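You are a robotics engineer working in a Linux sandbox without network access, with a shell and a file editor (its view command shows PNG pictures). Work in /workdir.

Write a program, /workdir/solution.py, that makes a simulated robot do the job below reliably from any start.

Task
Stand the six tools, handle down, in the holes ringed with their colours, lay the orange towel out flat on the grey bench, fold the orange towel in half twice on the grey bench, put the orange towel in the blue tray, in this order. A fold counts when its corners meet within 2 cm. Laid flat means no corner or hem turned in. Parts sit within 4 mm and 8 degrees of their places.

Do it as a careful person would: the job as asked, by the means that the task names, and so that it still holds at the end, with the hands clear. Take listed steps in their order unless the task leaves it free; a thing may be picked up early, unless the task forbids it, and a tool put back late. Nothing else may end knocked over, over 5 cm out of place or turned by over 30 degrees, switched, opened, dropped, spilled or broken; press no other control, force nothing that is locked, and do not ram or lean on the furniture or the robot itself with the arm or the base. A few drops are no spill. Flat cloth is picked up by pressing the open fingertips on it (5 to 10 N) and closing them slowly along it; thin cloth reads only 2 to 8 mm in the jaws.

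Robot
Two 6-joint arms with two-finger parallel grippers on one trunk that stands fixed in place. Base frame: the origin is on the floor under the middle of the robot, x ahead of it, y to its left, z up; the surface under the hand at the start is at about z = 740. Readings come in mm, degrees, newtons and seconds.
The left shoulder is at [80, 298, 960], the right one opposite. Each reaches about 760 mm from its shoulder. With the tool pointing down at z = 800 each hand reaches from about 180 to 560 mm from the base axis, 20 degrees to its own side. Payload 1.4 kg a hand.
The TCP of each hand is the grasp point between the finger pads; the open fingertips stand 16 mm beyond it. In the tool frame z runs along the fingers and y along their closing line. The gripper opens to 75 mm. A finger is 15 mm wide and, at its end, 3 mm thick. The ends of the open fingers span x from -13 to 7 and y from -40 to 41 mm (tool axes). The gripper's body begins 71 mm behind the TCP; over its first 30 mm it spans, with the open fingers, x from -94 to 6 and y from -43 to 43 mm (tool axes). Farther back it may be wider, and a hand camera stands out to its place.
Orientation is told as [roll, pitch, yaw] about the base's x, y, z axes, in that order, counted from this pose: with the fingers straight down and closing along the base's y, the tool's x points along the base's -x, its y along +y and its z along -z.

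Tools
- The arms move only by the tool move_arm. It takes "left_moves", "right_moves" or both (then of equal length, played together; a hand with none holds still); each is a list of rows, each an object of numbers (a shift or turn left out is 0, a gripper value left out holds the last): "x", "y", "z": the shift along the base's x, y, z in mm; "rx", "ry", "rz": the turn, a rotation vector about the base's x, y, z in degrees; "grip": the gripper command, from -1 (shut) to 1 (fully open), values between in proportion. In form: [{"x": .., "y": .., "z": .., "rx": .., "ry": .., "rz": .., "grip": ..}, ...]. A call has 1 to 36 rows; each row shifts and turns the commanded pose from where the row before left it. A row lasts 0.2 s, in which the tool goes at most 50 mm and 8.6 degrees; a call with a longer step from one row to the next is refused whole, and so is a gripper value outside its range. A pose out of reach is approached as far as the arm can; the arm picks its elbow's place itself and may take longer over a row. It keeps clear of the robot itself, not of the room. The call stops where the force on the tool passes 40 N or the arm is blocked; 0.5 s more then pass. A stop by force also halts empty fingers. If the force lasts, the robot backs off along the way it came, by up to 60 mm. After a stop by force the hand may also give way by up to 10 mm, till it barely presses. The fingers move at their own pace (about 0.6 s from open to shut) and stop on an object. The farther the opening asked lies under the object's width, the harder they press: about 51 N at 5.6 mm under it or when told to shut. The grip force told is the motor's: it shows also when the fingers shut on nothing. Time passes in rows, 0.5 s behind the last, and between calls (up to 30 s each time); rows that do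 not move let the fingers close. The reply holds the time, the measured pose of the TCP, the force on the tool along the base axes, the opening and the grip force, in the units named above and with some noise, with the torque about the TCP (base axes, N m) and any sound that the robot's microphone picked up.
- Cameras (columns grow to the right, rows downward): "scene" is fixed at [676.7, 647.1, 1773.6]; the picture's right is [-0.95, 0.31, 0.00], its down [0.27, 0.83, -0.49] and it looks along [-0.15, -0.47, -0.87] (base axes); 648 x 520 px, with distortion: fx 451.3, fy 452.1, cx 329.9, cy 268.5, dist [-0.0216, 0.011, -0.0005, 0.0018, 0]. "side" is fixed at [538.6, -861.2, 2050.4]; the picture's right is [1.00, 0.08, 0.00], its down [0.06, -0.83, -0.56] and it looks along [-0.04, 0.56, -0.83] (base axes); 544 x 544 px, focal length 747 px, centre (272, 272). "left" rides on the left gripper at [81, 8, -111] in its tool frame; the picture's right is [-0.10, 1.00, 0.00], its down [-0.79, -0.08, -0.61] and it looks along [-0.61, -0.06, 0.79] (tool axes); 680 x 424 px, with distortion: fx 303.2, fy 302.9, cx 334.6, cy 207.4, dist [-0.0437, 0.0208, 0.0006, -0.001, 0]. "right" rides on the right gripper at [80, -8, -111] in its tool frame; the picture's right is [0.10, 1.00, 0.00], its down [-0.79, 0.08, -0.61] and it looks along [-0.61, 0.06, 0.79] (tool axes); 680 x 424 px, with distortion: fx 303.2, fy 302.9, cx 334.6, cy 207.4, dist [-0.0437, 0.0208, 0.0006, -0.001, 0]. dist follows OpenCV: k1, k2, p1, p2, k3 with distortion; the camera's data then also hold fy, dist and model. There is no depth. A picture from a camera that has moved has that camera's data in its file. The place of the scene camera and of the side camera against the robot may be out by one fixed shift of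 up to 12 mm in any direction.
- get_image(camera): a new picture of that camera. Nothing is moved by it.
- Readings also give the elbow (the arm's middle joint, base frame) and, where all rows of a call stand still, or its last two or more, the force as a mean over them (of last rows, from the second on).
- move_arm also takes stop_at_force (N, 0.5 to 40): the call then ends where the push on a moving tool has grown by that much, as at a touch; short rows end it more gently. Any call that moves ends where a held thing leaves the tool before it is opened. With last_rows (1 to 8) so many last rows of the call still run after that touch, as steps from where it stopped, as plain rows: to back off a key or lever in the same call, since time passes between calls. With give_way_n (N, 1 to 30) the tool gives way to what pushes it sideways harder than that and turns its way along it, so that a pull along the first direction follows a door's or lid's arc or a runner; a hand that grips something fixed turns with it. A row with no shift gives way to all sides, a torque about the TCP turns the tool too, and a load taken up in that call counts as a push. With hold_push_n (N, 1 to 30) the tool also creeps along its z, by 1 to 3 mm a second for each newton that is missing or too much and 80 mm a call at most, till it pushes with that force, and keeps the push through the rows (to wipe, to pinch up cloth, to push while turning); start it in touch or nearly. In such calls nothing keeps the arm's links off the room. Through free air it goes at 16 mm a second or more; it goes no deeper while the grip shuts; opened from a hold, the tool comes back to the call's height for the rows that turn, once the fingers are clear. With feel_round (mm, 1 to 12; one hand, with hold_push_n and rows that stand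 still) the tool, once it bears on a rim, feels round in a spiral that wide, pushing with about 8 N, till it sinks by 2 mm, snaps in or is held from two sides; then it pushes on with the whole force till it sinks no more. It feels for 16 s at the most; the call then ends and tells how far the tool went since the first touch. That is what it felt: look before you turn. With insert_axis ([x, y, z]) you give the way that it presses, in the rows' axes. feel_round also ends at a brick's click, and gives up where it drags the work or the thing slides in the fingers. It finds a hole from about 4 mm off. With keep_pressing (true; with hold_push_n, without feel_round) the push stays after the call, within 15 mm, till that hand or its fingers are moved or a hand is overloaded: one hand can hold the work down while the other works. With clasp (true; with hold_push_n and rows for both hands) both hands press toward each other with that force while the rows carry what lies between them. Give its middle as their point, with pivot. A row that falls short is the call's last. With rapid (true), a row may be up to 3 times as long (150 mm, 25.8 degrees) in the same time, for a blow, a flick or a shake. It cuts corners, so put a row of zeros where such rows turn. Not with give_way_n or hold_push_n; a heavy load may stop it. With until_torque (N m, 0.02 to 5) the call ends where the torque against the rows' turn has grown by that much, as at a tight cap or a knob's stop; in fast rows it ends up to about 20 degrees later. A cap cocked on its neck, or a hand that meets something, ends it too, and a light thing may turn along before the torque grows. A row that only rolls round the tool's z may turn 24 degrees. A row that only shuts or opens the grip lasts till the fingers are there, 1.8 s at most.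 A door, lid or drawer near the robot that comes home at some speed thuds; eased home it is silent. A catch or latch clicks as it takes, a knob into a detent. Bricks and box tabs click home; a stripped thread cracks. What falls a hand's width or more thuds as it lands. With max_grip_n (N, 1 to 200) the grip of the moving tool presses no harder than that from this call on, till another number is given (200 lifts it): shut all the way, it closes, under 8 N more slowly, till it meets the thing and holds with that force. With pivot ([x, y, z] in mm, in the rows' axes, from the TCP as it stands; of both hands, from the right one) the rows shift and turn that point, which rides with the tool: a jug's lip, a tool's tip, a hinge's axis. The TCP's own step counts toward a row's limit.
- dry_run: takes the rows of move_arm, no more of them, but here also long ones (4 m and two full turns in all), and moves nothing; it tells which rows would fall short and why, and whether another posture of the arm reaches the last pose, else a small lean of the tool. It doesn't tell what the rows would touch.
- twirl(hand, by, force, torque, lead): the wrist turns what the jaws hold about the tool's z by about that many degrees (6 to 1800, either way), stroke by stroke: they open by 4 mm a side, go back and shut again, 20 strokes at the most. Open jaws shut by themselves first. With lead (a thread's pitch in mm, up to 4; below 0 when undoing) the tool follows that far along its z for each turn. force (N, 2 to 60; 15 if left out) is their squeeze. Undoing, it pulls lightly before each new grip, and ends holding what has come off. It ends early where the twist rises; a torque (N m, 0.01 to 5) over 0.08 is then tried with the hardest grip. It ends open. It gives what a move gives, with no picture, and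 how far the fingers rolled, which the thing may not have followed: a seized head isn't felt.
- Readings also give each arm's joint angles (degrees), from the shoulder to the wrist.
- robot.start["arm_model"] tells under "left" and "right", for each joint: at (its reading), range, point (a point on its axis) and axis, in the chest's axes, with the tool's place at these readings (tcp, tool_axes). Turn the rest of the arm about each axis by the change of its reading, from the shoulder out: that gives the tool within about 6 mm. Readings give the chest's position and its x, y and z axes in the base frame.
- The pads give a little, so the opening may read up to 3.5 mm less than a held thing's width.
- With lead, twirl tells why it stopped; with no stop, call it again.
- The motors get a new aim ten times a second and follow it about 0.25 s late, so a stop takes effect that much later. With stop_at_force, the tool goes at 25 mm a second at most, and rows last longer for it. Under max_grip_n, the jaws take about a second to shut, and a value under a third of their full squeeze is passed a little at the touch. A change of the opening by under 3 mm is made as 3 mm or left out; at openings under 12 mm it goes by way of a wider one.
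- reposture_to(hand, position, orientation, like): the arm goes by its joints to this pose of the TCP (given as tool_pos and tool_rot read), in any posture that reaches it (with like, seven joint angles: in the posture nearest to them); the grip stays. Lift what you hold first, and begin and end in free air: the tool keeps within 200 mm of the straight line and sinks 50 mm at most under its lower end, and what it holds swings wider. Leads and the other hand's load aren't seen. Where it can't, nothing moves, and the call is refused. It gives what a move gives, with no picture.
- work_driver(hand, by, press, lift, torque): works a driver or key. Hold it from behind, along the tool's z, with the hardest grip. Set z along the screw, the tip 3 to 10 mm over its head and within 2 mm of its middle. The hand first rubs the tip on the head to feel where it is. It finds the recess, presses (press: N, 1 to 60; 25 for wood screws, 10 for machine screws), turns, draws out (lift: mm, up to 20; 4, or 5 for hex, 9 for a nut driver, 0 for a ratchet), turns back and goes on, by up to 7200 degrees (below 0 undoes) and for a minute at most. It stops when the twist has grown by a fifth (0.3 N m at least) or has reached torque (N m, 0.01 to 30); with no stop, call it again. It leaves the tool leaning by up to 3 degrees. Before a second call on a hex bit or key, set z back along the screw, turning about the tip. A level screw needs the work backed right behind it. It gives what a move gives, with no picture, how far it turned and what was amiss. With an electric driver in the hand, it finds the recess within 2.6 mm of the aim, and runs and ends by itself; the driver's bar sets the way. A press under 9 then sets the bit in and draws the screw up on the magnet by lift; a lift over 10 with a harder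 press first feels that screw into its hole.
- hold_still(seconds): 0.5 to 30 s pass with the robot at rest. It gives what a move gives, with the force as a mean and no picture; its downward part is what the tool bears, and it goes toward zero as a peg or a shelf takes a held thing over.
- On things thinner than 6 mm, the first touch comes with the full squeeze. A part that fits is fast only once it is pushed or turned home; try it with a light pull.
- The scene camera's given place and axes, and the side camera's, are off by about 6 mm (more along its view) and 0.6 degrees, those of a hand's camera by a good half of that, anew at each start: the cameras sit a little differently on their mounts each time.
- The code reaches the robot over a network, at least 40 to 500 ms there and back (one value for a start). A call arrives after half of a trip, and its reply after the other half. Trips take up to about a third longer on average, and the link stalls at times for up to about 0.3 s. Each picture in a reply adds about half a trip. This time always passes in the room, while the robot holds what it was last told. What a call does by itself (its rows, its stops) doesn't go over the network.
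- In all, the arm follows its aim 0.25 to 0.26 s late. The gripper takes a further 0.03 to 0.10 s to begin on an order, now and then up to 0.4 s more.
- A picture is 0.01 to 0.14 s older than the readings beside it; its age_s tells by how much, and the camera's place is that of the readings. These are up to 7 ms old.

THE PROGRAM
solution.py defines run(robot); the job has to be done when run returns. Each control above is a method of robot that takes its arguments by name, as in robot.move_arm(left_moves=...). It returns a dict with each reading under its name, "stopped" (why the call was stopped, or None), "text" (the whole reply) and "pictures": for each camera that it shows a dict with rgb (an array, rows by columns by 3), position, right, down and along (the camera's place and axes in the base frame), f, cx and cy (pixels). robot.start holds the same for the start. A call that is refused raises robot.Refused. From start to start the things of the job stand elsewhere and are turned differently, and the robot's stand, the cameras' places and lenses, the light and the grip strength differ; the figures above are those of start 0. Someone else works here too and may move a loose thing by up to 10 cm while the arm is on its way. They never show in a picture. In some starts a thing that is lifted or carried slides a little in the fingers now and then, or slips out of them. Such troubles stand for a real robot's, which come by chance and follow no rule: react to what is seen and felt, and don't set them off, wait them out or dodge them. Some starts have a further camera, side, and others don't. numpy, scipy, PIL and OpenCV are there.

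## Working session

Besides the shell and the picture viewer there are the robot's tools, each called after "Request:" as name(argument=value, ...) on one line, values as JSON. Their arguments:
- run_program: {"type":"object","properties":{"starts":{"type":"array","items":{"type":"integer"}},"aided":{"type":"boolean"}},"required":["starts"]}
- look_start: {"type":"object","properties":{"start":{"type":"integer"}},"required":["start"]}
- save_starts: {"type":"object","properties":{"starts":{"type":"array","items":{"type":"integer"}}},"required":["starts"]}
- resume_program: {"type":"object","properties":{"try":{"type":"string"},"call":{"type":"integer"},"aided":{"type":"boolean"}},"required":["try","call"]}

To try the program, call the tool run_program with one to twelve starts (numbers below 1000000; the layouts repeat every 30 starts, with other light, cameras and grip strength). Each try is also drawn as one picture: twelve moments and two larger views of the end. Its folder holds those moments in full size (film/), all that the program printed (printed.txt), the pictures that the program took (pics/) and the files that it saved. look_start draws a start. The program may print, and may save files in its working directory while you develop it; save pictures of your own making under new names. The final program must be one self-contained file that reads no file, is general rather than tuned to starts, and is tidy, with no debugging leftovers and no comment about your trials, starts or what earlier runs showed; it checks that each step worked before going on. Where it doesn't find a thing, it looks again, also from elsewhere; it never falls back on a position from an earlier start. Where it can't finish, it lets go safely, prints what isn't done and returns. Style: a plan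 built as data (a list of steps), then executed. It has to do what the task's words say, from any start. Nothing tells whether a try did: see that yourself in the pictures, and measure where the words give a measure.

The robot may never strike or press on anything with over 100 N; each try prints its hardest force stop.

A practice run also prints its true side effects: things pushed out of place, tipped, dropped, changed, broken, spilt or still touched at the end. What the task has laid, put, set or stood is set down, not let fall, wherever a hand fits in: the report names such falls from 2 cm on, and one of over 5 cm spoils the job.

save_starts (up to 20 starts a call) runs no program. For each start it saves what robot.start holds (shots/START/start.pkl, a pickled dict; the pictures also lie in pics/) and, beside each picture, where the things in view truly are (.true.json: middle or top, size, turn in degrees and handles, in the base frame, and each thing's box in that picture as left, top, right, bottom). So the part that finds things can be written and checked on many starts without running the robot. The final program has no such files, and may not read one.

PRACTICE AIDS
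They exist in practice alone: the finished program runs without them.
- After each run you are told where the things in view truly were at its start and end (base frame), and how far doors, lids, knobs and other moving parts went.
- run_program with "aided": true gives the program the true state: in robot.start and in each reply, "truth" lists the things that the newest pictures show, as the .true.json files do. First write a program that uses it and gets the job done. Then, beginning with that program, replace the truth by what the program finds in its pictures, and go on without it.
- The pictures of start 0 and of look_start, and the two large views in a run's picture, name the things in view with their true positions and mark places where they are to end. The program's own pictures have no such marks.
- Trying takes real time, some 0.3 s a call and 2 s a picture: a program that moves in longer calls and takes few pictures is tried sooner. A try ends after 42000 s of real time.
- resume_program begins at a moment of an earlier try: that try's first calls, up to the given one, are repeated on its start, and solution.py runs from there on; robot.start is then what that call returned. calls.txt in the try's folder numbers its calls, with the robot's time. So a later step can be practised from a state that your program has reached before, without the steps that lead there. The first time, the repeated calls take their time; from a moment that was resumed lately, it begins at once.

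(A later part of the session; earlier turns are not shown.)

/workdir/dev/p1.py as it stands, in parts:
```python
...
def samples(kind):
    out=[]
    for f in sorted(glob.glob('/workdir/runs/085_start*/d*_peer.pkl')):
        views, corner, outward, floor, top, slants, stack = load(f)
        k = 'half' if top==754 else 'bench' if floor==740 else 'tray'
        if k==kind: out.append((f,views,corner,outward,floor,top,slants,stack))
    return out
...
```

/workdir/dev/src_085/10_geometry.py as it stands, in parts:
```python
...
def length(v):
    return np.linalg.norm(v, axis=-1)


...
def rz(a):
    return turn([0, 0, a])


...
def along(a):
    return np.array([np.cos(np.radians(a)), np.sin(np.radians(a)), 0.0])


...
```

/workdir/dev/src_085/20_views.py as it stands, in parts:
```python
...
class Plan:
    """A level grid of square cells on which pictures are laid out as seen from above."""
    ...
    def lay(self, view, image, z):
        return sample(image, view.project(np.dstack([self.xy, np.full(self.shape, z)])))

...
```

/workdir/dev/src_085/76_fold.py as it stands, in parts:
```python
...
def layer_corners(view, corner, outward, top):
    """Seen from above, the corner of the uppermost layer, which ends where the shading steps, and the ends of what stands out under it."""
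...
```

```bash
cd /workdir/dev; cat ed.py; cat p1.py; cat p7.py; cat p6.py; cat src/20_views.py
```

```text
def sub(f,a,b,n=1):
    f='/workdir/dev/src/'+f if '/' not in f else f
    s=open(f).read(); assert a in s,(f,a); open(f,'w').write(s.replace(a,b) if n==0 else s.replace(a,b,n))
def cut(f,a,b,new):
    "replace from the start of a up to (not including) b; b=None: to the end"
    f='/workdir/dev/src/'+f if '/' not in f else f
    s=open(f).read(); i=s.index(a); j=len(s) if b is None else s.index(b,i+1); open(f,'w').write(s[:i]+new+s[j:])
from env import *
import sys
def samples(kind):
    out=[]
    for f in sorted(glob.glob('/workdir/runs/085_start*/d*_peer.pkl')):
        views, corner, outward, floor, top, slants, stack = load(f)
        k = 'half' if top==754 else 'bench' if floor==740 else 'tray'
        if k==kind: out.append((f,views,corner,outward,floor,top,slants,stack))
    return out
if __name__=='__main__':
    S=samples(sys.argv[1]); a,b=int(sys.argv[2]),int(sys.argv[3]); ims=[]
    for f,views,corner,outward,floor,top,slants,stack in S[a:b]:
        pts=layer_corners(views[0],corner,outward,top)
        c=at_height(pts[2],(floor+top)/2)
        q=(stack-stack[0])@rz(outward-(-45))
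        for i,v in enumerate(views):
            if v is None: ims.append(np.zeros((320,320,3),np.uint8)); continue
            uv=v.project(c); M=np.float32([[2,0,160-2*uv[0]],[0,2,160-2*uv[1]]])
            im=cv2.warpAffine(v.rgb,M,(320,320),flags=cv2.INTER_CUBIC)
            if i==0: cv2.putText(im,f.split('start')[1][:8],(3,12),0,.4,(255,255,255)); 
            if i==1: cv2.putText(im,' '.join('%d,%d,%d'%tuple(r) for r in q[[1,3,2]]),(3,12),0,.42,(255,255,255))
            ims.append(im)
    mont(ims,'/workdir/dev/m.png',6 if sys.argv[1]=='bench' else 4,1)
from p1 import *
S=samples('bench')+samples('tray'); ims=[]
for f,views,corner,outward,floor,top,slants,stack in S:
    view=views[0]; pts=layer_corners(view,corner,outward,top); q=(stack-stack[0])@rz(outward+45)
    s=np.arange(-60,15,0.5); P=at_height(pts[2],top)+s[None,:,None]*along(outward+45)+s[:,None,None]*along(outward-45)
    sh=sample(np.log(view.rgb[...,:2].astype(np.float32).sum(2)+10),view.project(P))
    fine,coarse=(np.dstack(np.gradient(cv2.GaussianBlur(sh,(0,0),k),0.5)) for k in (1.6,5.6))
    st=length(fine-coarse); m=sample(view.towel.astype(np.float32),view.project(P))>0.5
    im=cv2.cvtColor(np.clip(st/np.median(st[m])*28,0,255).astype(np.uint8),cv2.COLOR_GRAY2BGR); im[~m]//=3
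    im=cv2.resize(im,None,fx=1.5,fy=1.5)
    def px(d): return int((d[0]+60)*3),int((d[1]+60)*3)
    d=at_height(pts[0]-pts[2],0); cv2.circle(im,px((d@along(outward+45),d@along(outward-45))),4,(255,0,0),2)
    o=q[(q[:,0]-q[:,1]).argmax()]
    for k,c in ((0,(0,0,255)),(2,(0,255,255))): e=q[k]-o; cv2.circle(im,px((e[0],-e[1])),3,c,-1)
    cv2.putText(im,f.split('start')[1][:8],(3,222),0,.42,(0,255,0)); ims.append(im)
mont(ims,'/workdir/dev/m.png',8,1)
from env import *
def view_of(scene,f):
    name=f[:-4].split('_')[-1]
    class R:
        def get_image(self,camera): return {'pictures':{camera:picture_of(f)}}
    scene.rig.robot=R(); return scene.rig.look(name)
import sys
d=sys.argv[1]; scene,_=load('/workdir/runs/%s/cp_%s.pkl'%(d,sys.argv[2])); ims=[]
L0=LOG
for p in sys.argv[3:]:
    v=view_of(scene,'/workdir/runs/%s/pics/%s.png'%(d,p)); LOG=lambda *a:None
    frame=scene.stand.anchor(v,[level_pose(*search_stand(v,scene.stand.rings))]); out={}
    if frame:
      for c in COLOURS:
        end,axis=handle_in(frame,scene.stand.in_hole(c)); axes=unit(axis+[(x,y,0) for x in (-.03,0,.03) for y in (-.03,0,.03)])
        out[c]=round(float(handle_scores([v],c,np.tile(end,(9,1)),axes,HOLE_DEPTH+4).max()),2)
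    print(p,out); ims.append(v.rgb[...,::-1].copy())
mont(ims,'/workdir/dev/m.png',2,1)


# ---------------------------------------------------------------- pictures

def camera_pose(picture):
    u, _, v = np.linalg.svd(np.column_stack([picture['right'], picture['down'], picture['along']]))
    return np.array(picture['position'], float), u @ v


def sample(image, uv):
    """Image values at pixel places; whole numbers are the pixels' corners."""
    uv = np.clip(uv, -1e4, 1e4).astype(np.float32) - 0.5
    return cv2.remap(image, uv[..., 0], uv[..., 1], cv2.INTER_LINEAR)


class View:
    """A picture, with the best known pose of its camera."""

    def __init__(self, name, picture, pose):
        self.name, self.rgb, self.pose = name, picture['rgb'], pose
        self.focal = np.array([picture['f'], picture.get('fy', picture['f'])])
        self.centre = np.array([picture['cx'], picture['cy']])
        self.dist = np.array(picture.get('dist', np.zeros(5)), float)
        self.lab = cv2.cvtColor(self.rgb.astype(np.float32) / 255, cv2.COLOR_RGB2Lab)
        self.free = np.ones(self.rgb.shape[:2], np.float32)

    def project(self, points, pose=None):
        C, R = pose or self.pose
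        local = (np.asarray(points, float) - C) @ R
        depth = np.maximum(local[..., 2], 1e-3)
        x, y = local[..., 0] / depth, local[..., 1] / depth
        k1, k2, p1, p2, k3 = self.dist
        r2 = np.minimum(x * x + y * y, 4)
        s = 1 + r2 * (k1 + r2 * (k2 + r2 * k3))
        bent = np.stack([x * s + 2 * p1 * x * y + p2 * (r2 + 2 * x * x), y * s + p1 * (r2 + 2 * y * y) + 2 * p2 * x * y], -1)
        return bent * self.focal + self.centre

    def rays(self, uv):
        uv = np.asarray(uv, float)
        xy = cv2.undistortPoints(((uv - self.centre) / self.focal).reshape(-1, 1, 2), np.eye(3), self.dist).reshape(uv.shape)
        return unit(np.concatenate([xy, np.ones_like(xy[..., :1])], -1)) @ self.pose[1].T

    def on_level(self, uv, z):
        d = self.rays(uv)
        return self.pose[0] + d * (z - self.pose[0][2]) / np.minimum(d[..., 2:], -1e-3)

    def covered_by(self, parts):
        """The pixels in which these convex parts show."""
        mask = np.zeros(self.free.shape, np.uint8)
        for part in parts:
            if ((part - self.pose[0]) @ self.pose[1][:, 2]).min() > 5:
                cv2.fillConvexPoly(mask, cv2.convexHull(np.round(np.clip(self.project(part), -4000, 4000)).astype(np.int32)), 1)
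        return mask > 0

    def hide(self, parts):
        """Marks what lies behind these convex parts as not to be read."""
        self.free[self.covered_by(parts)] = 0

    def sees(self, points, pose=None):
        return sample(self.free, self.project(points, pose)[None])[0] > 0.99

    def edges(self, points, tangents, reach, pose=None, signs=None):
        """Seeks the picture's edge across each model edge; signs give the expected Lab step along the normal."""
        uv = self.project(points, pose)
        tangent = unit(self.project(points + 0.5 * tangents, pose) - uv)
        normal = tangent[:, ::-1] * [1, -1]
        s = np.arange(-reach - 2, reach + 2.01, 0.5)
        lines = uv[:, None] + s[:, None] * normal[:, None]
        profile = sum(sample(self.lab, lines + k * tangent[:, None]) for k in (-1, 0, 1)) / 3
        slope = 2 * gaussian_filter1d(profile, 1.4, axis=1, order=1)
        strength = length(slope * [0.6, 1, 1]) if signs is None else np.einsum('nsc,nc->ns', slope, signs)
        usable = sample(self.free, lines) > 0.99
        usable[:, 3:-3] &= usable[:, :-6] & usable[:, 6:]
        peaks = (strength[:, 1:-1] >= strength[:, :-2]) & (strength[:, 1:-1] >= strength[:, 2:]) & usable[:, 1:-1]
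        merit = np.where(peaks, strength[:, 1:-1] * np.exp(-0.5 * (s[1:-1] / reach) ** 2), 0)[:, 3:-3]
        i, k = np.arange(len(uv)), merit.argmax(1) + 4
        a, b, c = strength[i, k - 1], strength[i, k], strength[i, k + 1]
        shift = s[k] + 0.25 * (a - c) / np.minimum(a - 2 * b + c, -1e-6)
        found = (merit.max(1) > 0) & (b > 1.5) & usable[:, len(s) // 2]
        return uv + shift[:, None] * normal, normal, found


class Plan:
    """A level grid of square cells on which pictures are laid out as seen from above."""

    def __init__(self, low, high, cell):
        self.low, self.cell = np.array(low[:2], float), cell
        self.shape = tuple(np.ceil((np.array(high[:2]) - self.low) / cell).astype(int) + 1)
        self.xy = self.low + cell * np.stack(np.indices(self.shape), -1)

    def lay(self, view, image, z):
        return sample(image, view.project(np.dstack([self.xy, np.full(self.shape, z)])))

    def index(self, points):
        return (np.asarray(points, float)[..., :2] - self.low) / self.cell

    def read(self, grid, points):
        ij = self.index(points)
        return sample(grid.astype(np.float32), ij[..., ::-1].reshape(-1, ij.shape[-2] if ij.ndim > 1 else 1, 2) + 0.5).reshape(ij.shape[:-1])

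    def fill(self, polygon):
        grid = np.zeros(self.shape, np.uint8)
        cv2.fillPoly(grid, [np.round(self.index(polygon)[:, ::-1] * 16).astype(np.int32)], 1, shift=4)
        return grid > 0


# Hue, its tolerance, and the least saturation of each colour.
HUES = {'red': (2, 10, 0.45), 'yellow': (47, 8, 0.62), 'green': (135, 40, 0.3), 'blue': (212, 22, 0.35),
        'purple': (275, 32, 0.28), 'orange': (20, 11, 0.5)}


def colour_mask(view, colour):
    hsv = cv2.cvtColor(cv2.GaussianBlur(view.rgb, (0, 0), 0.7).astype(np.float32) / 255, cv2.COLOR_RGB2HSV)
    if colour == 'black':
        dark = (hsv[..., 2] < 0.42 * np.percentile(hsv[..., 2], 70)) & (hsv[..., 1] * hsv[..., 2] < 0.09)
        blackness = cv2.GaussianBlur(view.lab @ np.float32(CONTRAST['black']), (0, 0), 0.7)
        sheen = (cv2.morphologyEx(blackness, cv2.MORPH_TOPHAT, np.ones((31, 31))) > 9) & (hsv[..., 1] < 0.33)
        return (dark | sheen) * view.free
    hue, tolerance, saturation = HUES[colour]
    return ((abs(wrap(hsv[..., 0] - hue)) < tolerance) & (hsv[..., 1] > saturation) & (hsv[..., 2] > 0.1)) * view.free
```

```bash
cd /workdir/dev; cat src/65_reach.py src/70_cloth.py
```

```text
# ---------------------------------------------------------------- choosing poses and ways that are clear

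ROOM_WANTED, SLACK_WANTED = 9.0, 7.0


def tips_at(point, R):
    """The pose in which the ends of the fingers are at this point, with their lowest corner at its height."""
    return point - 16 * R[:, 2] + 7 * abs(R[2, 0]) * UP, R


def tips_of(pose):
    return pose[0] - tips_at(np.zeros(3), pose[1])[0]


def yaw_of(R):
    """The heading that the hand has once it is set upright."""
    return wrap(heading((swing_onto(R[:, 2], -UP) @ R)[:, 1]) - 90)


def cheapest(scene, arm, options, opening, other, lifts=(0,), but=None):
    """The cost and pose of the best of the options (cost, pose); want of reach or room, at each of the lifts, adds to the cost."""
    best = (np.inf, None)
    for cost, pose in sorted(options, key=lambda option: option[0]):
        if cost >= best[0]:
            break
        cost += 10 * max(SLACK_WANTED - min(arm.slack(raised(pose, lift)) for lift in lifts), 0) ** 1.5 + 6 * max(abs(arm.joints_for(pose)[4]) - 55, 0)
        if cost < best[0]:
            cost += 6 * max(ROOM_WANTED - min(scene.room(arm, raised(pose, lift), opening, other, but) for lift in lifts), 0) ** 1.5
            best = min(best, (cost, pose), key=lambda b: b[0])
    return best


def nearest_pose(scene, arm, point, R, opening, other=None, last=None, most_change=180):
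    """The cost and pose with the fingertips at the point that is turned least from R, and from the last one, yet in reach and clear."""
    out, options = heading(point - arm_base(arm.side)), []
    for lean in range(-16, 90, 8):
        for roll in (0, -15, 15, -30, 30):
            tilt = turn(roll * along(out)) @ turn(-lean * along(out + 90))
            for swerve in range(-90, 91, 15):
                axes = tilt @ rz(swerve) @ R
                change = 0 if last is None else np.degrees(np.arccos(np.clip((np.trace(axes @ last.T) - 1) / 2, -1, 1)))
                options.append((abs(swerve) + 0.5 * abs(lean) + 0.8 * abs(roll) + 0.3 * change + 4 * max(change - most_change, 0), tips_at(point, axes)))
    return cheapest(scene, arm, options, opening, other)


def free_pose(scene, arm, *wish):
    cost, pose = nearest_pose(scene, arm, *wish)
    if cost > 400:
        raise Failure('the %s hand has no room or reach there' % arm.name)
    return pose


def holds_cloth(arm):
    return 1.0 < arm.width < 22


def find_way(scene, goals, openings):
    """The room to spare and the waypoints of a way that is high and wide enough to be clear."""
    rig = scene.rig
    widths = {arm: max(arm.width, openings.get(arm, 0)) for arm in goals}
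    best = (-np.inf, None)
    for height, apart in ((70, 0), (70, 50), (130, 0), (130, 60), (200, 0), (200, 100), (270, 0), (270, 140)):
        paths = {arm: [] for arm in goals}
        for arm, goal in goals.items():
            other = rig.other(arm)
            for pose, beside in ((arm.pose, other.pose), (goal, goals.get(other, other.pose))):
                tips = tips_of(pose)
                away = apart * along(heading(tips - tips_of(beside))) * (length(tips - tips_of(beside)) < 350)
                paths[arm].append(nearest_pose(scene, arm, at_height(tips + away, max(tips[2], BENCH + height)), pose[1], widths[arm])[1])
            paths[arm].append(goal)
        poses = {arm: [forward(arm.side, arm.true_joints(q)) for q in track] for arm, track in rig.tracks(paths, 160, straight=False).items()}
        rooms = [min(scene.room(arm, poses[arm][k], widths[arm], poses[rig.other(arm)][k] if len(goals) > 1 else rig.other(arm).pose) for arm in goals)
                 for k in range(len(next(iter(poses.values()))))]
        best = max(best, (min(rooms) - min(rooms[0], rooms[-1], 2 * ROOM_WANTED), paths), key=lambda b: b[0])
        if best[0] > -3:
            break
    LOG('   travel', height, apart, best[0], min(rooms))
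    return best


def travel(scene, goals, openings=None, rest=3):
    """Takes hands to their goals; if there is no clear way, empty hands first go to their rest, one after the other."""
    rig, openings = scene.rig, openings or {}
    spare, paths = find_way(scene, goals, openings)
    idle = [arm for arm in rig.arms.values() if not holds_cloth(arm)]
    while spare < -12 and idle:
        ways = {arm: find_way(scene, {arm: rest_pose(arm)}, {}) for arm in idle}
        arm = max(idle, key=lambda arm: ways[arm][0])
        idle.remove(arm)
        rig.move(ways[arm][1], straight=False, rest=2)
        spare, paths = find_way(scene, goals, openings)
    if spare < -25:
        raise Failure('there is no clear way for the arms')
    arrived = rig.move(paths, straight=False, openings=openings, rest=rest)
    if not arrived and 'held thing left' in rig.stopped:
        arrived = rig.move(find_way(scene, goals, openings)[1], straight=False, openings=openings, rest=rest)
    if not arrived or rest and any(length(arm.pose[0] - goal[0]) > 70 for arm, goal in goals.items()):
        raise Failure('an arm does not get through')


def free_poses(scene, places, last, most_change=180):
    """Free poses for hands that are to be at their places at the same time; last gives both hands' poses before."""
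    poses = dict(last)
    for checked in (False, True) if len(places) > 1 else (True,):
        for arm, place in places.items():
            poses[arm] = free_pose(scene, arm, *place, arm.width, poses[scene.rig.other(arm)] if checked else None, last[arm][1], most_change)
    return poses


def carry(scene, ways, speed=130.0, rest=1):
    """Takes the fingertips straight through points, each with the axes that the hand should have there."""
    rig = scene.rig
    last = {arm: arm.pose for arm in rig.arms.values()}
    ways = {arm: [(tips_of(arm.pose), arm.pose[1])] + way for arm, way in ways.items()}
    paths = {arm: [] for arm in ways}
    for k in range(1, len(next(iter(ways.values())))):
        steps = 1 + bool(speed) * int(max(max(length(way[k][0] - way[k - 1][0]) / 110, length(turn_of(way[k][1] @ way[k - 1][1].T)) / 40) for way in ways.values()))
        for share in np.arange(1, steps + 1) / steps:
            last = free_poses(scene, {arm: pose_between(way[k - 1], way[k], share) for arm, way in ways.items()}, last, 180 if speed else 17)
            for arm in ways:
                paths[arm].append(last[arm])
    LOG('   carry', {arm.name[0]: ' '.join('%d/%d/%d/%d' % (yaw_of(p[1]), np.degrees(np.arccos(np.clip(-p[1][2, 2], -1, 1))), arm.slack(p), scene.room(arm, p, arm.width, paths[rig.other(arm)][k] if len(paths) > 1 else None)) for k, p in enumerate(path)) for arm, path in paths.items()})
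    return rig.move(paths, speed, rest=rest)


# ---------------------------------------------------------------- handling cloth

# A tip is pinched along its middle line, with the outer finger on the bench beside it.
TIP_OPENING, TIP_DEPTH = 60.0, 47.0
SLIDE_REACH = 612.0


def rub(rig, grips, opening, widths, force):
    """Presses the fingertips down while they go through these widths; from the opening to the last width, each hand goes from its first pose to its second."""
    aims = {}
    for arm, grip in grips.items():
        track = [arm.joints_for(raised(pose_between(*grip, (w - opening) / (widths[-1] - opening)), 1)) for w in np.append(widths[0], widths)]
        aims[arm] = [a + arm.lean_for(q, -(force + 0.3 * (k % 2)) * UP) for k, (a, q) in enumerate(zip(arm.aims(track), track))]
    return rig.play(aims, dict.fromkeys(grips, [None, None, *widths[1:]]), rest=3)


def pinch(rig, grips, opening, force=4.0):
    """Presses the open fingertips on the cloth, closes them slowly along it, and tells whether they hold some.

    grips gives each arm's poses in touch with the bench, as it begins to close and as it ends."""
    poses = {arm: pose for arm, (pose, _) in grips.items()}
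    rig.move({arm: [raised(pose, 24)] for arm, pose in poses.items()}, speed=110, openings=dict.fromkeys(grips, opening), rest=2)
    rig.settle({arm: raised(pose, 24) for arm, pose in poses.items()}, 1.6, 16 * UP, (1, 1, 0.3), tries=3)
    rig.move({arm: [raised(pose, 3)] for arm, pose in poses.items()}, speed=45, rest=1)
    LOG('  low', *[x for arm, pose in poses.items() for x in (tips_of(arm.pose) - tips_of(pose), arm.force)])
    for _ in range(3):
        if rub(rig, grips, opening, np.append(np.linspace(min(max(arm.width for arm in grips), opening), 13, 9), 0), force):
            break
    LOG('  shut', *[x for arm, (_, pose) in grips.items() for x in (tips_of(arm.pose) - tips_of(pose), arm.force, arm.width)], CORNERS())
    return all(map(holds_cloth, grips))


def slide(scene, strokes, force=1.5):
    """Presses the shut fingertips lightly on the cloth and slides them; strokes lists each hand's points, with the axes that it should have there."""
    rig, stages = scene.rig, []
    poses = {arm: tips_at(*strokes[arm][0]) if arm in strokes else arm.pose for arm in rig.arms.values()}
    for places in zip(*strokes.values()):
        poses = free_poses(scene, dict(zip(strokes, places)), poses)
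        stages.append({arm: poses[arm] for arm in strokes})
    LOG('   stages', {arm.name[0]: ' '.join('%d/%d/%d/%d' % (yaw_of(p[1]), np.degrees(np.arccos(np.clip(-p[1][2, 2], -1, 1))), arm.slack(p), scene.room(arm, p, 0, s.get(rig.other(arm)))) for s in stages for p in [s[arm]]) for arm in strokes})
    first, last = stages[0], stages[-1]
    travel(scene, {arm: raised(pose, 32) for arm, pose in first.items()}, dict.fromkeys(first, 0), rest=2)
    rig.settle({arm: raised(pose, 24) for arm, pose in first.items()}, 3.0, 16 * UP, (1, 1, 0.3), tries=2)
    rig.move({arm: [raised(pose, -2)] for arm, pose in first.items()}, speed=45, rest=3, push=-force * UP)
    LOG('  pressed', force, *[x for arm, pose in first.items() for x in (arm.name[0], tips_of(arm.pose) - tips_of(pose), arm.force)], CORNERS())
    offsets = {arm: tips_of(arm.pose) - tips_of(pose) for arm, pose in first.items()}
    leads = dict.fromkeys(first, np.zeros(3))
    for stage in stages[1:] + [last] * 5:
        rig.move({arm: [(p + offsets[arm] + leads[arm], R)] for arm, (p, R) in stage.items()}, speed=45, rest=2, push=-force * UP)
        misses = {arm: at_height(tips_of(pose) + offsets[arm] - tips_of(arm.pose), 0) for arm, pose in stage.items()}
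        LOG('  slid', *[x for arm in stage for x in (arm.name[0], 'miss', tips_of(stage[arm]) + offsets[arm] - tips_of(arm.pose), arm.force)], CORNERS())
        if stage is last:
            misses = {arm: miss for arm, miss in misses.items() if miss @ unit(strokes[arm][-1][0] - strokes[arm][-2][0]) > 3}
        if not misses:
            break
        leads.update({arm: leads[arm] + miss * min(1.2 if stage is last else 0.7, 9 / length(miss)) for arm, miss in misses.items()})
    rig.move({arm: [raised(arm.pose, 45)] for arm in first}, speed=80, rest=0)


def check_holding(arms):
    for arm in arms:
        if not holds_cloth(arm):
            raise Failure('the towel is not in the %s hand' % arm.name)


def carry_cloth(scene, ways, speed=130.0, rest=1):
    done = carry(scene, ways, speed, rest)
    check_holding(ways)
    if not done:
        raise Failure('the arms were stopped: %s' % scene.rig.stopped)


def draw(scene, ways, speed=130.0, rest=1):
    """Takes held tips through points, each given against the workplace with the heading in which the cloth runs from the hand."""
    origin = at_height(scene.workplace, BENCH)
    carry_cloth(scene, {arm: [(origin + point, rz(inward) @ scene.holds[arm]) for point, inward in way] for arm, way in ways.items()}, speed, rest)


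def let_go(scene, ways, opening):
    """Opens the hands while they take their first step, and moves them on; ways lists each hand's shifts from where it is."""
    rig = scene.rig
    poses = {arm: arm.pose for arm in ways}
    rig.move({arm: [shifted(poses[arm], way[0])] for arm, way in ways.items()}, speed=60, openings=dict.fromkeys(ways, opening), rest=3)
    carry(scene, {arm: [(tips_of(poses[arm]) + shift, poses[arm][1]) for shift in way[1:]] for arm, way in ways.items()}, speed=90, rest=0)


def tip_pose(scene, arm, tip):
    """The cost and pose for pinching a tip, best with the hand's front toward its own side of the cloth, and never across the tray's wall."""
    point = tip.point + (TIP_DEPTH - TIP_OPENING / 2) * along(tip.inward) + floor_under(scene, tip.point) * UP
    swerves = [swerve for swerve in (*range(-50, 51, 10), *range(130, 231, 10))
               if scene.tray.gap(point + np.outer(np.linspace(-36, 36, 9), along(tip.inward + swerve))).min() > 14]
    options = [(abs(wrap(swerve, 180)) + 30 * (swerve > 90) + 0.4 * abs(lean), tips_at(point, hand_axes(tip.inward + 90 * arm.side + swerve, lean)))
               for swerve in swerves for lean in (0, 8, 16, 22, 28, 33, 38, 43, -8, -16)]
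    return cheapest(scene, arm, options, TIP_OPENING, scene.rig.other(arm).pose, (0, 70))


def floor_under(scene, point):
    """The height above the bench of what lies under a point."""
    on_board = (abs(scene.board.to_local(point)[:2]) < BOARD_HALF).all()
    return BOARD_TOP if on_board else TRAY_FLOOR * (abs(scene.tray.to_local(point)[:2]) < TRAY_HALF).all()


def reach_tip(scene, arm, tip):
    cost, pose = tip_pose(scene, arm, tip)
    if cost > 160:
        raise Failure('the %s hand cannot get at the towel' % arm.name)
    return pose


def sight_tip(scene, arm, tip):
    """Takes the open hand over a tip, and returns the tip as the hand sees it from there."""
    first = tip
    for _ in range(3):
        travel(scene, {arm: raised(reach_tip(scene, arm, tip), 70)}, {arm: TIP_OPENING}, rest=4)
        if tip.flaw == SHAPELESS:
            break
        view = look(scene, arm.name)
        DUMP('tip', [view])
        footprint, sought = towel_footprint([view]), tip
        tip = footprint.tip_near(sought.point, 35) or footprint.end_toward(first.inward + 180, first.point, 0.6)
        LOG('  tip', arm.name, *sought, 'seen', *tip, CORNERS())
        if length(tip.point - sought.point) < 40:
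            break
    return tip


def take_tip(scene, arm, tip):
    """Pinches a tip, harder if the first pinch misses, and lifts it a little; tells whether it was a clean corner."""
    for force in (2.5 if tip.flaw == SHAPELESS else 4.0, 8.0):
        tip = sight_tip(scene, arm, tip)
        pose = reach_tip(scene, arm, tip)
        if length(turn_of(pose[1] @ arm.pose[1].T)) > 25:
            travel(scene, {arm: raised(pose, 70)}, rest=0)
        if pinch(scene.rig, {arm: (pose, shifted(pose, 8 * along(tip.inward)))}, TIP_OPENING, force):
            carry(scene, {arm: [(tips_of(pose) + 45 * UP + 20 * along(tip.inward), pose[1])]})
            if holds_cloth(arm):
                break
        LOG('TROUBLE missed', CORNERS())
    check_holding([arm])
    scene.holds[arm] = hand_axes(90 * arm.side + wrap(yaw_of(pose[1]) - tip.inward + 90, 180))
    return tip.flaw < 0.3 and arm.width < 5.6


def put_down(scene, arms):
    """Lets go of the cloth that these hands hold; if it is lifted, it is first lowered onto the free bench or, failing that, where it is."""
    rig, arms = scene.rig, [arm for arm in arms if holds_cloth(arm)]
    if not arms:
        return
    both = all(map(holds_cloth, rig.arms.values()))
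    ways = {}
    for arm in arms:
        tips = tips_of(arm.pose)
        place = at_height(scene.workplace + [np.clip(tips[0] - scene.workplace[0], 40 if both else 150, 260), 135 * arm.side * both], BENCH + 30)
        ways[arm] = [(at_height(place, max(tips[2], BENCH + 90)), arm.pose[1]), (place, hand_axes(yaw_of(arm.pose[1])))]
    try:
        if max(tips_of(arm.pose)[2] for arm in arms) > BENCH + 35:
            if not both:
                travel(scene, {rig.other(arms[0]): rest_pose(rig.other(arms[0]))}, rest=0)
            carry(scene, ways, speed=110)
        let_go(scene, dict.fromkeys(arms, [8 * UP, 110 * UP]), 45)
    except Failure as failure:
        LOG('TROUBLE put down', failure)
        drops = {arm: next((drop for drop in range(5, 500, 5) if scene.room(arm, raised(arm.pose, -drop), 45) < 20), 5) - 5 for arm in arms}
        rig.move({arm: [raised(arm.pose, -drop)] for arm, drop in drops.items()}, speed=80)
        rig.grip(arms, [45] * 3)
```

```bash
cd /workdir; grep -h "settled" runs/085_start*/log.txt runs/084_start*/log.txt runs/083_start*/log.txt 2>/dev/null | sed 's/.*settled //' | awk '{print $1}' | sort -n | awk '{a[NR]=$1} END{print NR, a[int(NR/2)], a[int(NR*.9)], a[NR-5],a[NR-4],a[NR-3],a[NR-2],a[NR-1],a[NR]}'; grep -h "STANDS" runs/085_start*/log.txt | awk '{for(i=1;i<=NF;i++) if($i=="STANDS") print $(i+2)}' | sort -n | head -30 | tr '\n' ' '; cat dev/src/68_finding.py
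```

```text
128 1.0 1.66 51.04 53.19 53.6 55.33 56.01 62.01
-0.5 -0.5 -0.5 -0.5 -0.5 -0.5 -0.37 -0.37 -0.36 -0.34 -0.34 -0.33 -0.33 -0.32 -0.32 -0.31 -0.29 -0.25 -0.22 -0.21 -0.2 0.29 0.34 0.52 0.6 0.64 0.65 0.66 0.67 0.69 

# ---------------------------------------------------------------- finding the towel and the tray

TOWEL_LENGTH, TOWEL_WIDTH, LAYER = 408.0, 298.0, 6.0
WHOLE_BENCH, MID_BENCH = ((130, -640), (900, 480)), ((190, -420), (820, 330))
Tip = namedtuple('Tip', 'point inward flaw')
ROUNDED, SHAPELESS = 0.8, 1.0  # the flaws of a mere end of the outline, and of a place within it
BALL = np.vstack([box_corners(-np.ones(3), np.ones(3)) * 0.66, 1.15 * np.eye(3), -1.15 * np.eye(3)])


def disc(radius):
    return cv2.getStructuringElement(cv2.MORPH_ELLIPSE, (2 * int(radius) + 1,) * 2)


def grown(mask, radius):
    return cv2.dilate(mask.astype(np.uint8), disc(radius)) > 0


def largest_patch(mask):
    count, labels, stats, _ = cv2.connectedComponentsWithStats(mask.astype(np.uint8))
    return labels == 1 + stats[1:, cv2.CC_STAT_AREA].argmax() if count > 1 else mask


def over_area(view, low, high):
    """The pixels whose rays come down on this part of the bench."""
    height, width = view.free.shape
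    ground = view.on_level(4.0 * np.stack(np.meshgrid(np.arange(width // 4), np.arange(height // 4)), -1) + 2, BENCH)[..., :2]
    inside = ((ground > low) & (ground < high)).all(-1)
    return (cv2.resize(inside.astype(np.uint8), (width, height), interpolation=cv2.INTER_NEAREST) > 0) & (view.free > 0)


def patches_like(core, amount, least, floor, alike, area):
    """The patches that reach into the area and have the least share of the core's amount of colour, against what lies around the core."""
    if core.sum() < 120:
        return np.zeros_like(core)
    full, around = np.median(amount[core]), max(np.percentile(amount[grown(core, 20) & ~grown(core, 4)], 35), floor)
    mask = (amount > around + least * (full - around)) & alike
    mask = cv2.morphologyEx(cv2.morphologyEx(mask.astype(np.uint8), cv2.MORPH_OPEN, disc(1)), cv2.MORPH_CLOSE, disc(2))
    count, labels = cv2.connectedComponents(mask)
    strong = np.bincount(labels[area & (amount > 0.7 * full)], minlength=count)
    return (strong[labels] > 25 + 0.03 * np.bincount(labels.ravel())[labels]) & (mask > 0)


def mark_things(view, bounds):
    """Notes in the view which pixels show the towel, which must reach into the bounds, and which the tray."""
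    red, green, blue = cv2.GaussianBlur(view.rgb.astype(np.float32), (0, 0), 0.7).transpose(2, 0, 1)
    warmth, redness = (red - blue) / (red + green + blue + 15), (red - green) / (red - blue + 1e-3)
    area = over_area(view, *bounds)
    core = largest_patch(~grown(~(area & (warmth > 0.27) & (red > 45) & (abs(redness - 0.66) < 0.13)), 2))
    shade = np.median(redness[core]) if core.any() else 0
    view.towel = patches_like(core, warmth, 0.36, -0.03, (redness > shade - 0.11) & (redness < shade + 0.32), area)
    area = over_area(view, WHOLE_BENCH[0], (900, 100))
    view.tray = patches_like(largest_patch(area & (warmth < -0.13) & (abs(redness - 0.45) < 0.25)), -warmth, 0.28, -0.08, abs(redness - 0.45) < 0.5, area)


def look(scene, name, bounds=MID_BENCH):
    """A view with the towel and the tray marked in it, and all but the tray that may stand before them hidden."""
    view = scene.rig.look(name)
    beside_fingers = view.free > 0
    middle, half = np.array(PLATFORM)
    parts = [box_corners((-60, y, 793), (middle[0] + half[0] + 6, y + 110, 868)) for y in range(-440, 440, 110)]
    for arm in scene.rig.arms.values():
        centres, radii = body_of(arm.side, arm.pose, arm.width)
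        balls = [centre + (radius + 8) * BALL for centre, radius in zip([arm_base(arm.side), *centres[:9]], [50, *radii[:9]])]
        parts += [np.vstack(pair) for pair in zip(balls, balls[1:])]
        if arm.name != name:
            hand = gripper_parts(arm.width) + [box_corners((-30, -10, -190), (90, 10, -125))]
            parts += [(arm.pose[0] + part[:, None] @ arm.pose[1].T + 7 * BALL).reshape(-1, 3) for part in hand]
    view.hide(parts)
    mark_things(view, bounds)
    view.hide([scene.stand.to_base(box_corners((STAND_X - 15, -100, 0), (STAND_X + 15, 100, STAND_TOP + TOOL_LENGTH - HOLE_DEPTH + 5)))])
    board = view.covered_by([scene.board.to_base(box_corners((-175, -115, 0), (175, 115, BOARD_TOP + 2))),
                             scene.board.to_base(box_corners((-174, -85, 0), (100, 85, 42))),
                             scene.stand.to_base(box_corners((STAND_X - 32, -109, 0), (STAND_X + 32, 109, STAND_TOP + 3)))])
    view.free[board & ~view.covered_by([scene.board.to_base(board_outline(5))])] = 0
    # the fingers and the board shine orange beside the towel, so only a wide patch on the board counts
    wide = cv2.morphologyEx(view.towel.astype(np.uint8), cv2.MORPH_OPEN, disc(min(22 * view.focal[0] / length(view.pose[0] - scene.board.pose[0]), 30)))
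    view.towel &= beside_fingers & (~board | (wide > 0))
    return view


def overview(scene, arms):
    """Views from the fixed cameras, and from these hands raised at their own sides."""
    middle = at_height(scene.workplace + [190, 0], BENCH)
    goals = {}
    for arm in arms:
        R = hand_axes(-62 * arm.side, 3)
        goals[arm] = middle - 500 * R @ unit([-0.54, 0, 0.84]) - R @ arm.mount()[0], R
    travel(scene, goals, dict.fromkeys(arms, FULL_OPENING), rest=4)
    return [look(scene, name) for name in [arm.name for arm in arms] + list(scene.rig.fixed)]


def rim_of(view, mask, other):
    """Pixel places on the mask's outline where nothing else stands before it."""
    contours = cv2.findContours(mask.astype(np.uint8), cv2.RETR_EXTERNAL, cv2.CHAIN_APPROX_NONE)[0]
    uv = np.vstack([np.zeros((0, 2), int)] + [contour[::2, 0] for contour in contours])
    clear = cv2.erode(((view.free > 0) & ~other).astype(np.uint8), disc(3), borderValue=0)
    return uv[clear[uv[:, 1], uv[:, 0]] > 0] + 0.5


def rectangle(middle, yaw, half):
    """Corners, counter-clockwise from the one that is near and left at yaw 0."""
    return middle[:2] + np.array([[-1, 1], [-1, -1], [1, -1], [1, 1]]) * half @ rz(yaw)[:2, :2].T


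def frame_yaw(corners):
    """The heading of a rectangle's sides, within a quarter turn of the base's x."""
    return wrap(heading(corners[2] + corners[3] - corners[0] - corners[1]), 180)


def sizes_of(corners):
    """The lengths of the near, right, far and left side."""
    return length(np.roll(corners, -1, 0) - corners)


def outside_sides(corners, points):
    """How far each point lies outside each side of a convex outline."""
    sides = unit(np.roll(corners, -1, 0) - corners)
    normals = sides[:, ::-1] * [1, -1]
    return points[..., :2] @ normals.T - (corners * normals).sum(1)


def fit_slab(rims, corners, heights, firmness):
    """Fits the four corners of a slab that lies on the bench to its rims, given as pairs of a view and pixel places.

    heights gives its height at each side, and firmness how well it keeps its shape.
    Also tells what length of each side was seen, and how much of the rims near it agrees."""
    grounds = [np.vstack([view.on_level(uv, BENCH + z)[:, :2] for view, uv in rims if len(uv)] + [np.zeros((0, 2))]) for z in (1, 31)]
    first = corners - corners.mean(0)

    def misses(corners):
        low, high = (outside_sides(corners, ground) for ground in grounds)
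        return np.minimum(low, low + (high - low) * (np.array(heights) - 1) / 30)

    def misfit(x, near, scale, guess):
        corners = x[3:].reshape(4, 2) + x[:2] + first @ rz(x[2])[:2, :2].T
        miss = misses(corners)[near].max(1) / scale
        return np.concatenate([np.sign(miss) * np.sqrt(np.log1p(miss ** 2)), (x[:3] - guess) / [25, 25, 8], x[3:] * firmness])

    x = np.concatenate([corners.mean(0), np.zeros(9)])
    guess = x[:3].copy()
    for scale in (10, 4, 2):
        near = abs(misses(corners).max(1)) < 4 * scale
        x = least_squares(misfit, x, args=(near, scale, guess), max_nfev=20).x
        corners = x[3:].reshape(4, 2) + x[:2] + first @ rz(x[2])[:2, :2].T
    miss = misses(corners)
    agree = abs(miss.max(1)) < 6
    seen = [8.0 * len(np.unique(grounds[0][agree & (miss.argmax(1) == k)] @ unit(corners[(k + 1) % 4] - corners[k]) // 8)) for k in range(4)]
    return corners, np.array(seen), agree.sum() / max((abs(miss.max(1)) < 45).sum(), 1)


def creases_in(view):
    """The pixels of the towel at which its shading changes sharply: at ridges, and at hems that lie on it."""
    inner = cv2.erode((view.towel & (view.free > 0)).astype(np.uint8), disc(3), borderValue=0).astype(np.float32)
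    level = np.log(view.rgb.astype(np.float32).sum(2) + 10)
    fine, coarse = (cv2.GaussianBlur(level * inner, (0, 0), s) / (cv2.GaussianBlur(inner, (0, 0), s) + 1e-6) for s in (1.5, 4.5))
    return abs(fine - coarse) * inner > 0.06


class Footprint:
    """Where on a level the views show a thing, and where they show that there is none of it.

    Unknown things may stand before the fixed cameras, so these count only where no hand sees the bench."""

    def __init__(self, views, masks, z):
        self.plan = plan = Plan(*WHOLE_BENCH, 2.0)
        shown, self.bare, self.creased, settled = np.zeros((4, *plan.shape), bool)
        for view, mask in sorted(zip(views, masks), key=lambda pair: pair[0].name not in SIDES):
            here = plan.lay(view, mask.astype(np.float32), z) > 0.5
            clear = plan.lay(view, view.free * ~grown(view.towel & ~mask, 2), z) > 0.99
            shown |= here
            if view.name in SIDES:
                self.creased |= plan.lay(view, creases_in(view).astype(np.float32), z) > 0.5
                self.bare |= clear & ~here
                settled |= clear
            else:
                self.bare |= clear & ~here & ~settled
        covered = shown & ~self.bare
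        self.covered = covered & largest_patch(grown(cv2.erode(covered.astype(np.uint8), disc(3)), 11))
        self.cells = plan.xy[self.covered]
        self.area = len(self.cells) * plan.cell ** 2

    def creased_within(self, corners, margin):
        """The creased area that lies more than the margin inside an outline."""
        return (outside_sides(corners, self.plan.xy[self.creased]).max(1) < -margin).sum() * self.plan.cell ** 2

    def lack_at(self, corners):
        """How far each corner lies out on the bare bench."""
        return cdist(corners, self.plan.xy[~self.bare]).min(1)

    def end_toward(self, outward, near=None, pull=0.0):
        """The middle of the outline's end in a heading, as a tip; near restricts it to the surroundings of a point, to which pull draws it."""
        cells = self.cells if near is None else self.cells[length(self.cells - near[:2]) < 130]
        if len(cells) < 100:
            raise Failure('the towel is not in view')
        out = cells @ along(outward)[:2] - (pull * length(cells - near[:2]) if pull else 0)
        middle = cells[out > out.max() - 14].mean(0)
        point = cells[(length(cells - middle) - 0.9 * out).argmin()]
        return Tip(at_height(point, BENCH), heading(cells[length(cells - point) < 40].mean(0) - point), ROUNDED)

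    def tip_near(self, point, within):
        return min((tip for tip in self.tips() if length(tip.point - point) < within), key=lambda tip: length(tip.point - point), default=None)

    def box(self):
        """The least rectangle about the thing, or None."""
        if len(self.cells) < 1000:
            return None
        middle, size, yaw = cv2.minAreaRect(self.cells.astype(np.float32))
        return rectangle(np.array(middle), wrap(yaw, 90), np.array(size if abs(wrap(yaw, 180)) < 45 else size[::-1]) / 2)

    def is_packet(self):
        """Whether it is the towel, folded up."""
        box = self.box()
        return box is not None and 0.84 * sizes_of(box)[:2].prod() < self.area < 0.62 * TOWEL_LENGTH * TOWEL_WIDTH

    def tips(self):
        """The outline's tips, each as its place, the heading into the cloth, and how unlike a free square corner it is."""
        plan, rim = self.plan, self.covered & grown(self.bare, 1)
        filled = self.covered + 0.5 * (~self.covered & ~self.bare)
        near, far = (cv2.filter2D(filled, -1, disc(r / plan.cell) / disc(r / plan.cell).sum()) for r in (20, 46))
        share = np.where(rim, near + far, 9) / 2
        found = []
        while share.min() < 0.41 and len(found) < 8:
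            cell = np.unravel_index(share.argmin(), share.shape)
            away = plan.xy - plan.xy[cell]
            distance = length(away)
            share[distance < 36] = 9
            tip = self.covered & (distance < 44)
            flaw = abs(near[cell] - 0.27) + abs(far[cell] - 0.26) + 0.4 * self.creased[tip].mean()
            if tip.sum() > 0.09 * (distance < 44).sum():
                found.append(Tip(at_height(plan.xy[cell], BENCH), heading(away[tip].mean(0)), flaw))
        return found


def towel_footprint(views, z=BENCH + 4):
    return Footprint(views, [view.towel for view in views], z)


def fit_towel(views, corners, heights, firmness=0.1):
    return fit_slab([(view, rim_of(view, view.towel, view.tray)) for view in views if view.name in SIDES], corners, heights, firmness)


def fit_tray(scene, views):
    """Takes the tray's place from the views if they show it; tells whether they do."""
    rims = [(view, rim_of(view, view.tray, view.towel)) for view in views]
    guesses = [(scene.tray.pose[0], scene.tray.yaw)] if scene.tray else []
    box = Footprint(views, [view.tray for view in views], BENCH + TRAY_TOP / 2).box()
    if box is not None:
        guesses += [(box.mean(0), heading(box[3] - box[0]) + quarter) for quarter in (0, 90)]
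    for middle, yaw in guesses:
        corners, seen, share = fit_slab(rims, rectangle(middle, yaw, TRAY_HALF), [TRAY_TOP] * 4, 0.6)
        LOG('   tray', ''.join(view.name[0] for view in views), corners.mean(0), heading(corners[3] - corners[0]), seen, share)
        if share > 0.65 and seen[::2].sum() > 70 and seen[1::2].sum() > 70:
            scene.tray = Tray((*corners.mean(0), frame_yaw(corners)))
            return True
    return False
```

```bash
cd /workdir; grep "settled" runs/085_start*/log.txt | awk -F'settled ' '{split($2,a," "); if (a[1]>1.6) print $0}' | cut -c1-120
```

```text
runs/085_start121/log.txt: 124.6 #69   settled 1.84 [-1.3 -0.6  1.1]
runs/085_start130/log.txt: 205.1 #132   settled 1.81 [ 1.1  0.4 -1.4]
runs/085_start133/log.txt: 225.7 #134   settled 4.69 [ 3.4 -1.1  3. ]
runs/085_start133/log.txt: 437.9 #228   settled 53.19 [39.1 -0.1 36.1]
runs/085_start133/log.txt: 509.9 #264   settled 55.33 [45.7 -1.6 31.1]
runs/085_start133/log.txt:1647.6 #832   settled 7.39 [0.8 5.8 4.6]
runs/085_start133/log.txt:1877.5 #955   settled 56.01 [48.6 -1.  27.8]
runs/085_start133/log.txt:1992.8 #1010   settled 51.04 [37.3 -0.6 34.8]
runs/085_start133/log.txt:2064.9 #1046   settled 53.6 [42.9 -1.6 32.1]
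runs/085_start133/log.txt:2187.3 #1101   settled 62.01 [55.6 -1.6 27.5]
runs/085_start133/log.txt:2305.4 #1155   settled 15.75 [13.3 -2.6  8.1]
runs/085_start186/log.txt: 206.4 #125   settled 2.85 [-2.  0. -2.]
```

```bash
cd /workdir/dev; cat > p8.py <<'EOF'
from p1 import *
def end_of(view, corner, z, way):
    plan = Plan(corner[:2] - 75, corner[:2] + 75, 0.5)
    mask = (plan.lay(view, view.towel.astype(np.float32), z) > 0.5) & (length(plan.xy - corner[:2]) < 60)
    if mask.sum()<500: return None
    out = plan.xy[mask] @ along(way)[:2]
    return plan.xy[mask][out > out.max() - 1].mean(0)
for kind in ('bench','tray'):
  for f,views,corner,outward,floor,top,slants,stack in samples(kind):
    pts=layer_corners(views[0],corner,outward,top)
    R=rz(outward+45)[:2,:2]
    q=(stack[:,:2]-stack[2,:2])@R
    s=''
    for v,(a,dip) in zip(views[1:],slants):
        if v is None: s+='   none   '; continue
        e=end_of(v,pts[2],floor+2,outward+(a-180)*0.6)
        s+=' (%4.0f,%4.0f)'%tuple((e-pts[0])@R) if e is not None else ' small'
    print(f.split('start')[1][:8],kind[0],'true %2.0f'%cdist(q,q).max(),'A1 (%3.0f,%3.0f) A2 (%3.0f,%3.0f) B2 (%3.0f,%3.0f)'%(*q[0],*q[1],*q[3]),'| top %2.0f'%cdist(pts,pts).max(),' '.join('(%3.0f,%3.0f)'%tuple((p-pts[0])@R) for p in pts[1:]),'|',s)
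EOF
python3 p8.py
```

```text
121/d049 b true 19 A1 (  6,  0) A2 ( 18,  1) B2 ( 19, -2) | top 25 ( 23, -5) ( 24, -5) ( 24, -4) |  (   9,  -9) (   9, -15)
124/d047 b true 16 A1 (  1,  1) A2 ( 11, -1) B2 ( 16, -3) | top 18 ( 15, -2) ( 17, -1) ( 18,  2) |  (  -1,  -5) (  -1,  -9)
124/d096 b true 31 A1 ( 12,-23) A2 ( 21,-23) B2 ( 20,-23) | top 27 ( 24,-10) ( 25, -9) ( 26, -8) |  (  15, -16) (  15, -19)
130/d052 b true 22 A1 ( 16, 12) A2 ( 18, -2) B2 ( 22,  2) | top 22 ( 16, -1) ( 19,  0) ( 22,  5) |  (  16,  -3) (  16,  -3)
130/d100 b true 63 A1 ( 12,  7) A2 ( 24, 58) B2 ( 25, 37) | top 40 ( -0,  0) ( 14,  8) ( 25, 32) |  (  11,   2) (  11,  -2)
131/d048 b true 21 A1 ( 14,  8) A2 ( 19,  7) B2 ( 19, -2) | top 20 ( 15, -4) ( 19, -2) ( 20, -1) |  (  14,   4) (  12,   0)
131/d091 b true 18 A1 (  8, -0) A2 ( 12, -2) B2 ( 18, -0) | top 20 ( 14, -6) ( 20, -5) ( 20, -3) |  (   9, -10) (   9, -14)
132/d044 b true 16 A1 ( -1,  4) A2 ( 10,  6) B2 ( 13, -3) | top 14 ( 13, -2) ( 14, -2) ( 14, -1) |  (  -4,  -2) (  -6,  -6)
132/d087 b true 15 A1 (  2,  5) A2 ( 11,  9) B2 ( 14,  5) | top 18 ( -1, -1) ( 15,  5) ( 15,  6) |  (  -0,  -2) (  -0,  -6)
133/d070 b true 21 A1 ( -2,-14) A2 ( 10, -9) B2 ( 19, -9) | top 26 ( 20, -6) ( 25, -4) ( 26, -2) |  (   5, -19) (   5, -23)
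134/d049 b true 33 A1 (-16, -2) A2 (-11, -4) B2 ( 16,  1) | top 17 ( 14,  0) ( 17,  1) ( 17,  2) |  ( -16,  -9) ( -16, -13)
134/d090 b true 22 A1 (  4,  5) A2 ( 15, 16) B2 ( 15,  4) | top 22 ( 10,  4) ( 18,  7) ( 19, 10) |  (   6,  -1) (   5,  -5)
136/d067 b true 29 A1 ( -7,  1) A2 (  1,  0) B2 ( 22,  2) | top 20 ( 17,  4) ( 19,  4) ( 20,  5) |  (  -8,  -2) ( -11,  -4)
186/d053 b true 28 A1 (  3,-24) A2 (  8,-17) B2 ( 23,-15) | top 22 (-21, -6) ( -1,  3) ( -1,  4) |  ( -20, -12) ( -21, -16)
186/d100 b true 24 A1 ( -8, -0) A2 (  0, -1) B2 ( 15, -7) | top 19 ( 16, -9) ( 17, -8) ( 18, -7) |  (  -8, -10) (  -8, -15)
189/d101 b true 20 A1 (  0, -3) A2 (  0, -1) B2 ( 20,  1) | top 20 ( 13, -5) ( 19, -3) ( 20, -0) |  (  -2, -17) (  -1, -24)
195/d059 b true 24 A1 ( -9,  7) A2 (  1,  9) B2 ( 10, -9) | top 13 (  8,-10) ( 10, -8) ( 11, -6) |  (  10, -15) (   9, -20)
199/d066 b true 19 A1 (  6,  3) A2 ( 17,  9) B2 ( 15, -4) | top 18 ( 15, -6) ( 17, -6) ( 17, -5) |  (   9,  -7) (   9, -10)
121/d054 t true 29 A1 ( 17, 17) A2 ( 22, 19) B2 ( 23,  7) | top 27 (  2, -2) ( 25,  6) ( 26,  8) |  (  19,  13) (  81,  19) (  26,  16)
124/d052 t true 14 A1 (  4,  1) A2 ( 11,  1) B2 ( 14,  1) | top 19 ( 15, -1) ( 16, -0) ( 18,  5) |    none    (   9,  -2) (  13,   5)
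124/d101 t true 36 A1 ( -2, 22) A2 ( 10, -7) B2 ( 11,-12) | top  3 (  2, -2) (  2, -2) (  3, -0) |    none    (   1,   3) (   3,   4)
130/d057 t true 19 A1 ( 12, -2) A2 ( 15, 11) B2 ( 19, -0) | top 21 ( 17, -2) ( 20, -1) ( 21,  1) |    none    (  14,  -1) (  14,   4)
130/d105 t true 69 A1 ( 26, 16) A2 ( 30, 62) B2 ( 31, 30) | top 37 (  4, -0) ( 28, 14) ( 31, 21) |  (   1,   0) (  30,  19) (  32,  24)
131/d053 t true 33 A1 ( 22, 17) A2 ( 26, 20) B2 ( 21,  2) | top 21 ( 20,  1) ( 21,  1) ( 21,  3) |  (  18,   4) (  70, -14)   none   
131/d096 t true 15 A1 (  2,  1) A2 (  6, -2) B2 ( 15,  1) | top 17 ( 11, -1) ( 16,  0) ( 17,  3) |  (   1,  -6) (  76,   4)   none   
132/d049 t true 16 A1 (  6, 15) A2 ( 11, 10) B2 (  8,  4) | top 13 (  5,  0) ( 10,  2) ( 11,  6) |  (   8,  11) (  10,   9)   none   
132/d092 t true 16 A1 (  7, 11) A2 ( 13, 10) B2 ( 16,  3) | top 16 ( 14,  0) ( 15,  1) ( 16,  2) |    none    (   8,   5) (  11,  13)
133/d075 t true 26 A1 ( -7,  1) A2 (  7, -8) B2 ( 18, -7) | top 21 ( 14,-12) ( 18,-11) ( 19,-10) |  (  -4,  -4) (  -3,  -6) (  16,  28)
134/d054 t true 36 A1 (-27, -7) A2 (-20, -4) B2 (  9, -4) | top 11 (  9, -5) ( 10, -4) ( 11, -4) |    none    (   5,  -1) (   3,  -7)
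134/d095 t true 35 A1 ( 13, 13) A2 ( 27, 17) B2 ( 34,  4) | top 32 ( 29,  1) ( 31,  2) ( 32,  3) |    none    (  24,   8) (  24,  -0)
136/d072 t true 26 A1 (-10,  0) A2 ( -4,  1) B2 ( 16,  3) | top 15 ( 12,  0) ( 13,  1) ( 14,  4) |    none    (   9,  17) (   8,  16)
186/d058 t true 25 A1 ( -7, -2) A2 (  3, -2) B2 ( 18,  1) | top  7 ( -2, -1) (  1,  1) (  2,  5) |  ( -25,  -5) (  -4,   7) (  -6,   1)
186/d105 t true 16 A1 (  0,  9) A2 ( -3, -1) B2 ( 12, -2) | top 12 ( 10, -1) ( 11, -1) ( 12,  1) |  (  -5,   5) (   3,   8) (  10,  26)
189/d106 t true 20 A1 ( -1,  7) A2 (  2,  6) B2 ( 18,  2) | top 19 ( 15, -2) ( 17, -1) ( 19,  4) |  (  -1,  -1) (  11,   4)   none   
195/d064 t true 24 A1 (-14, 19) A2 ( -2, 21) B2 (  4,  5) | top  6 ( -0,  0) (  3,  1) (  4,  4) |  (   2,  -2) (   6,  -3)   none   
199/d071 t true 20 A1 (  8,  8) A2 ( 17, 11) B2 ( 12, -3) | top 23 ( 13, -3) ( 15, -2) ( 20, 11) |  (  19,   3) (  15,  10) (  19,  10)
```

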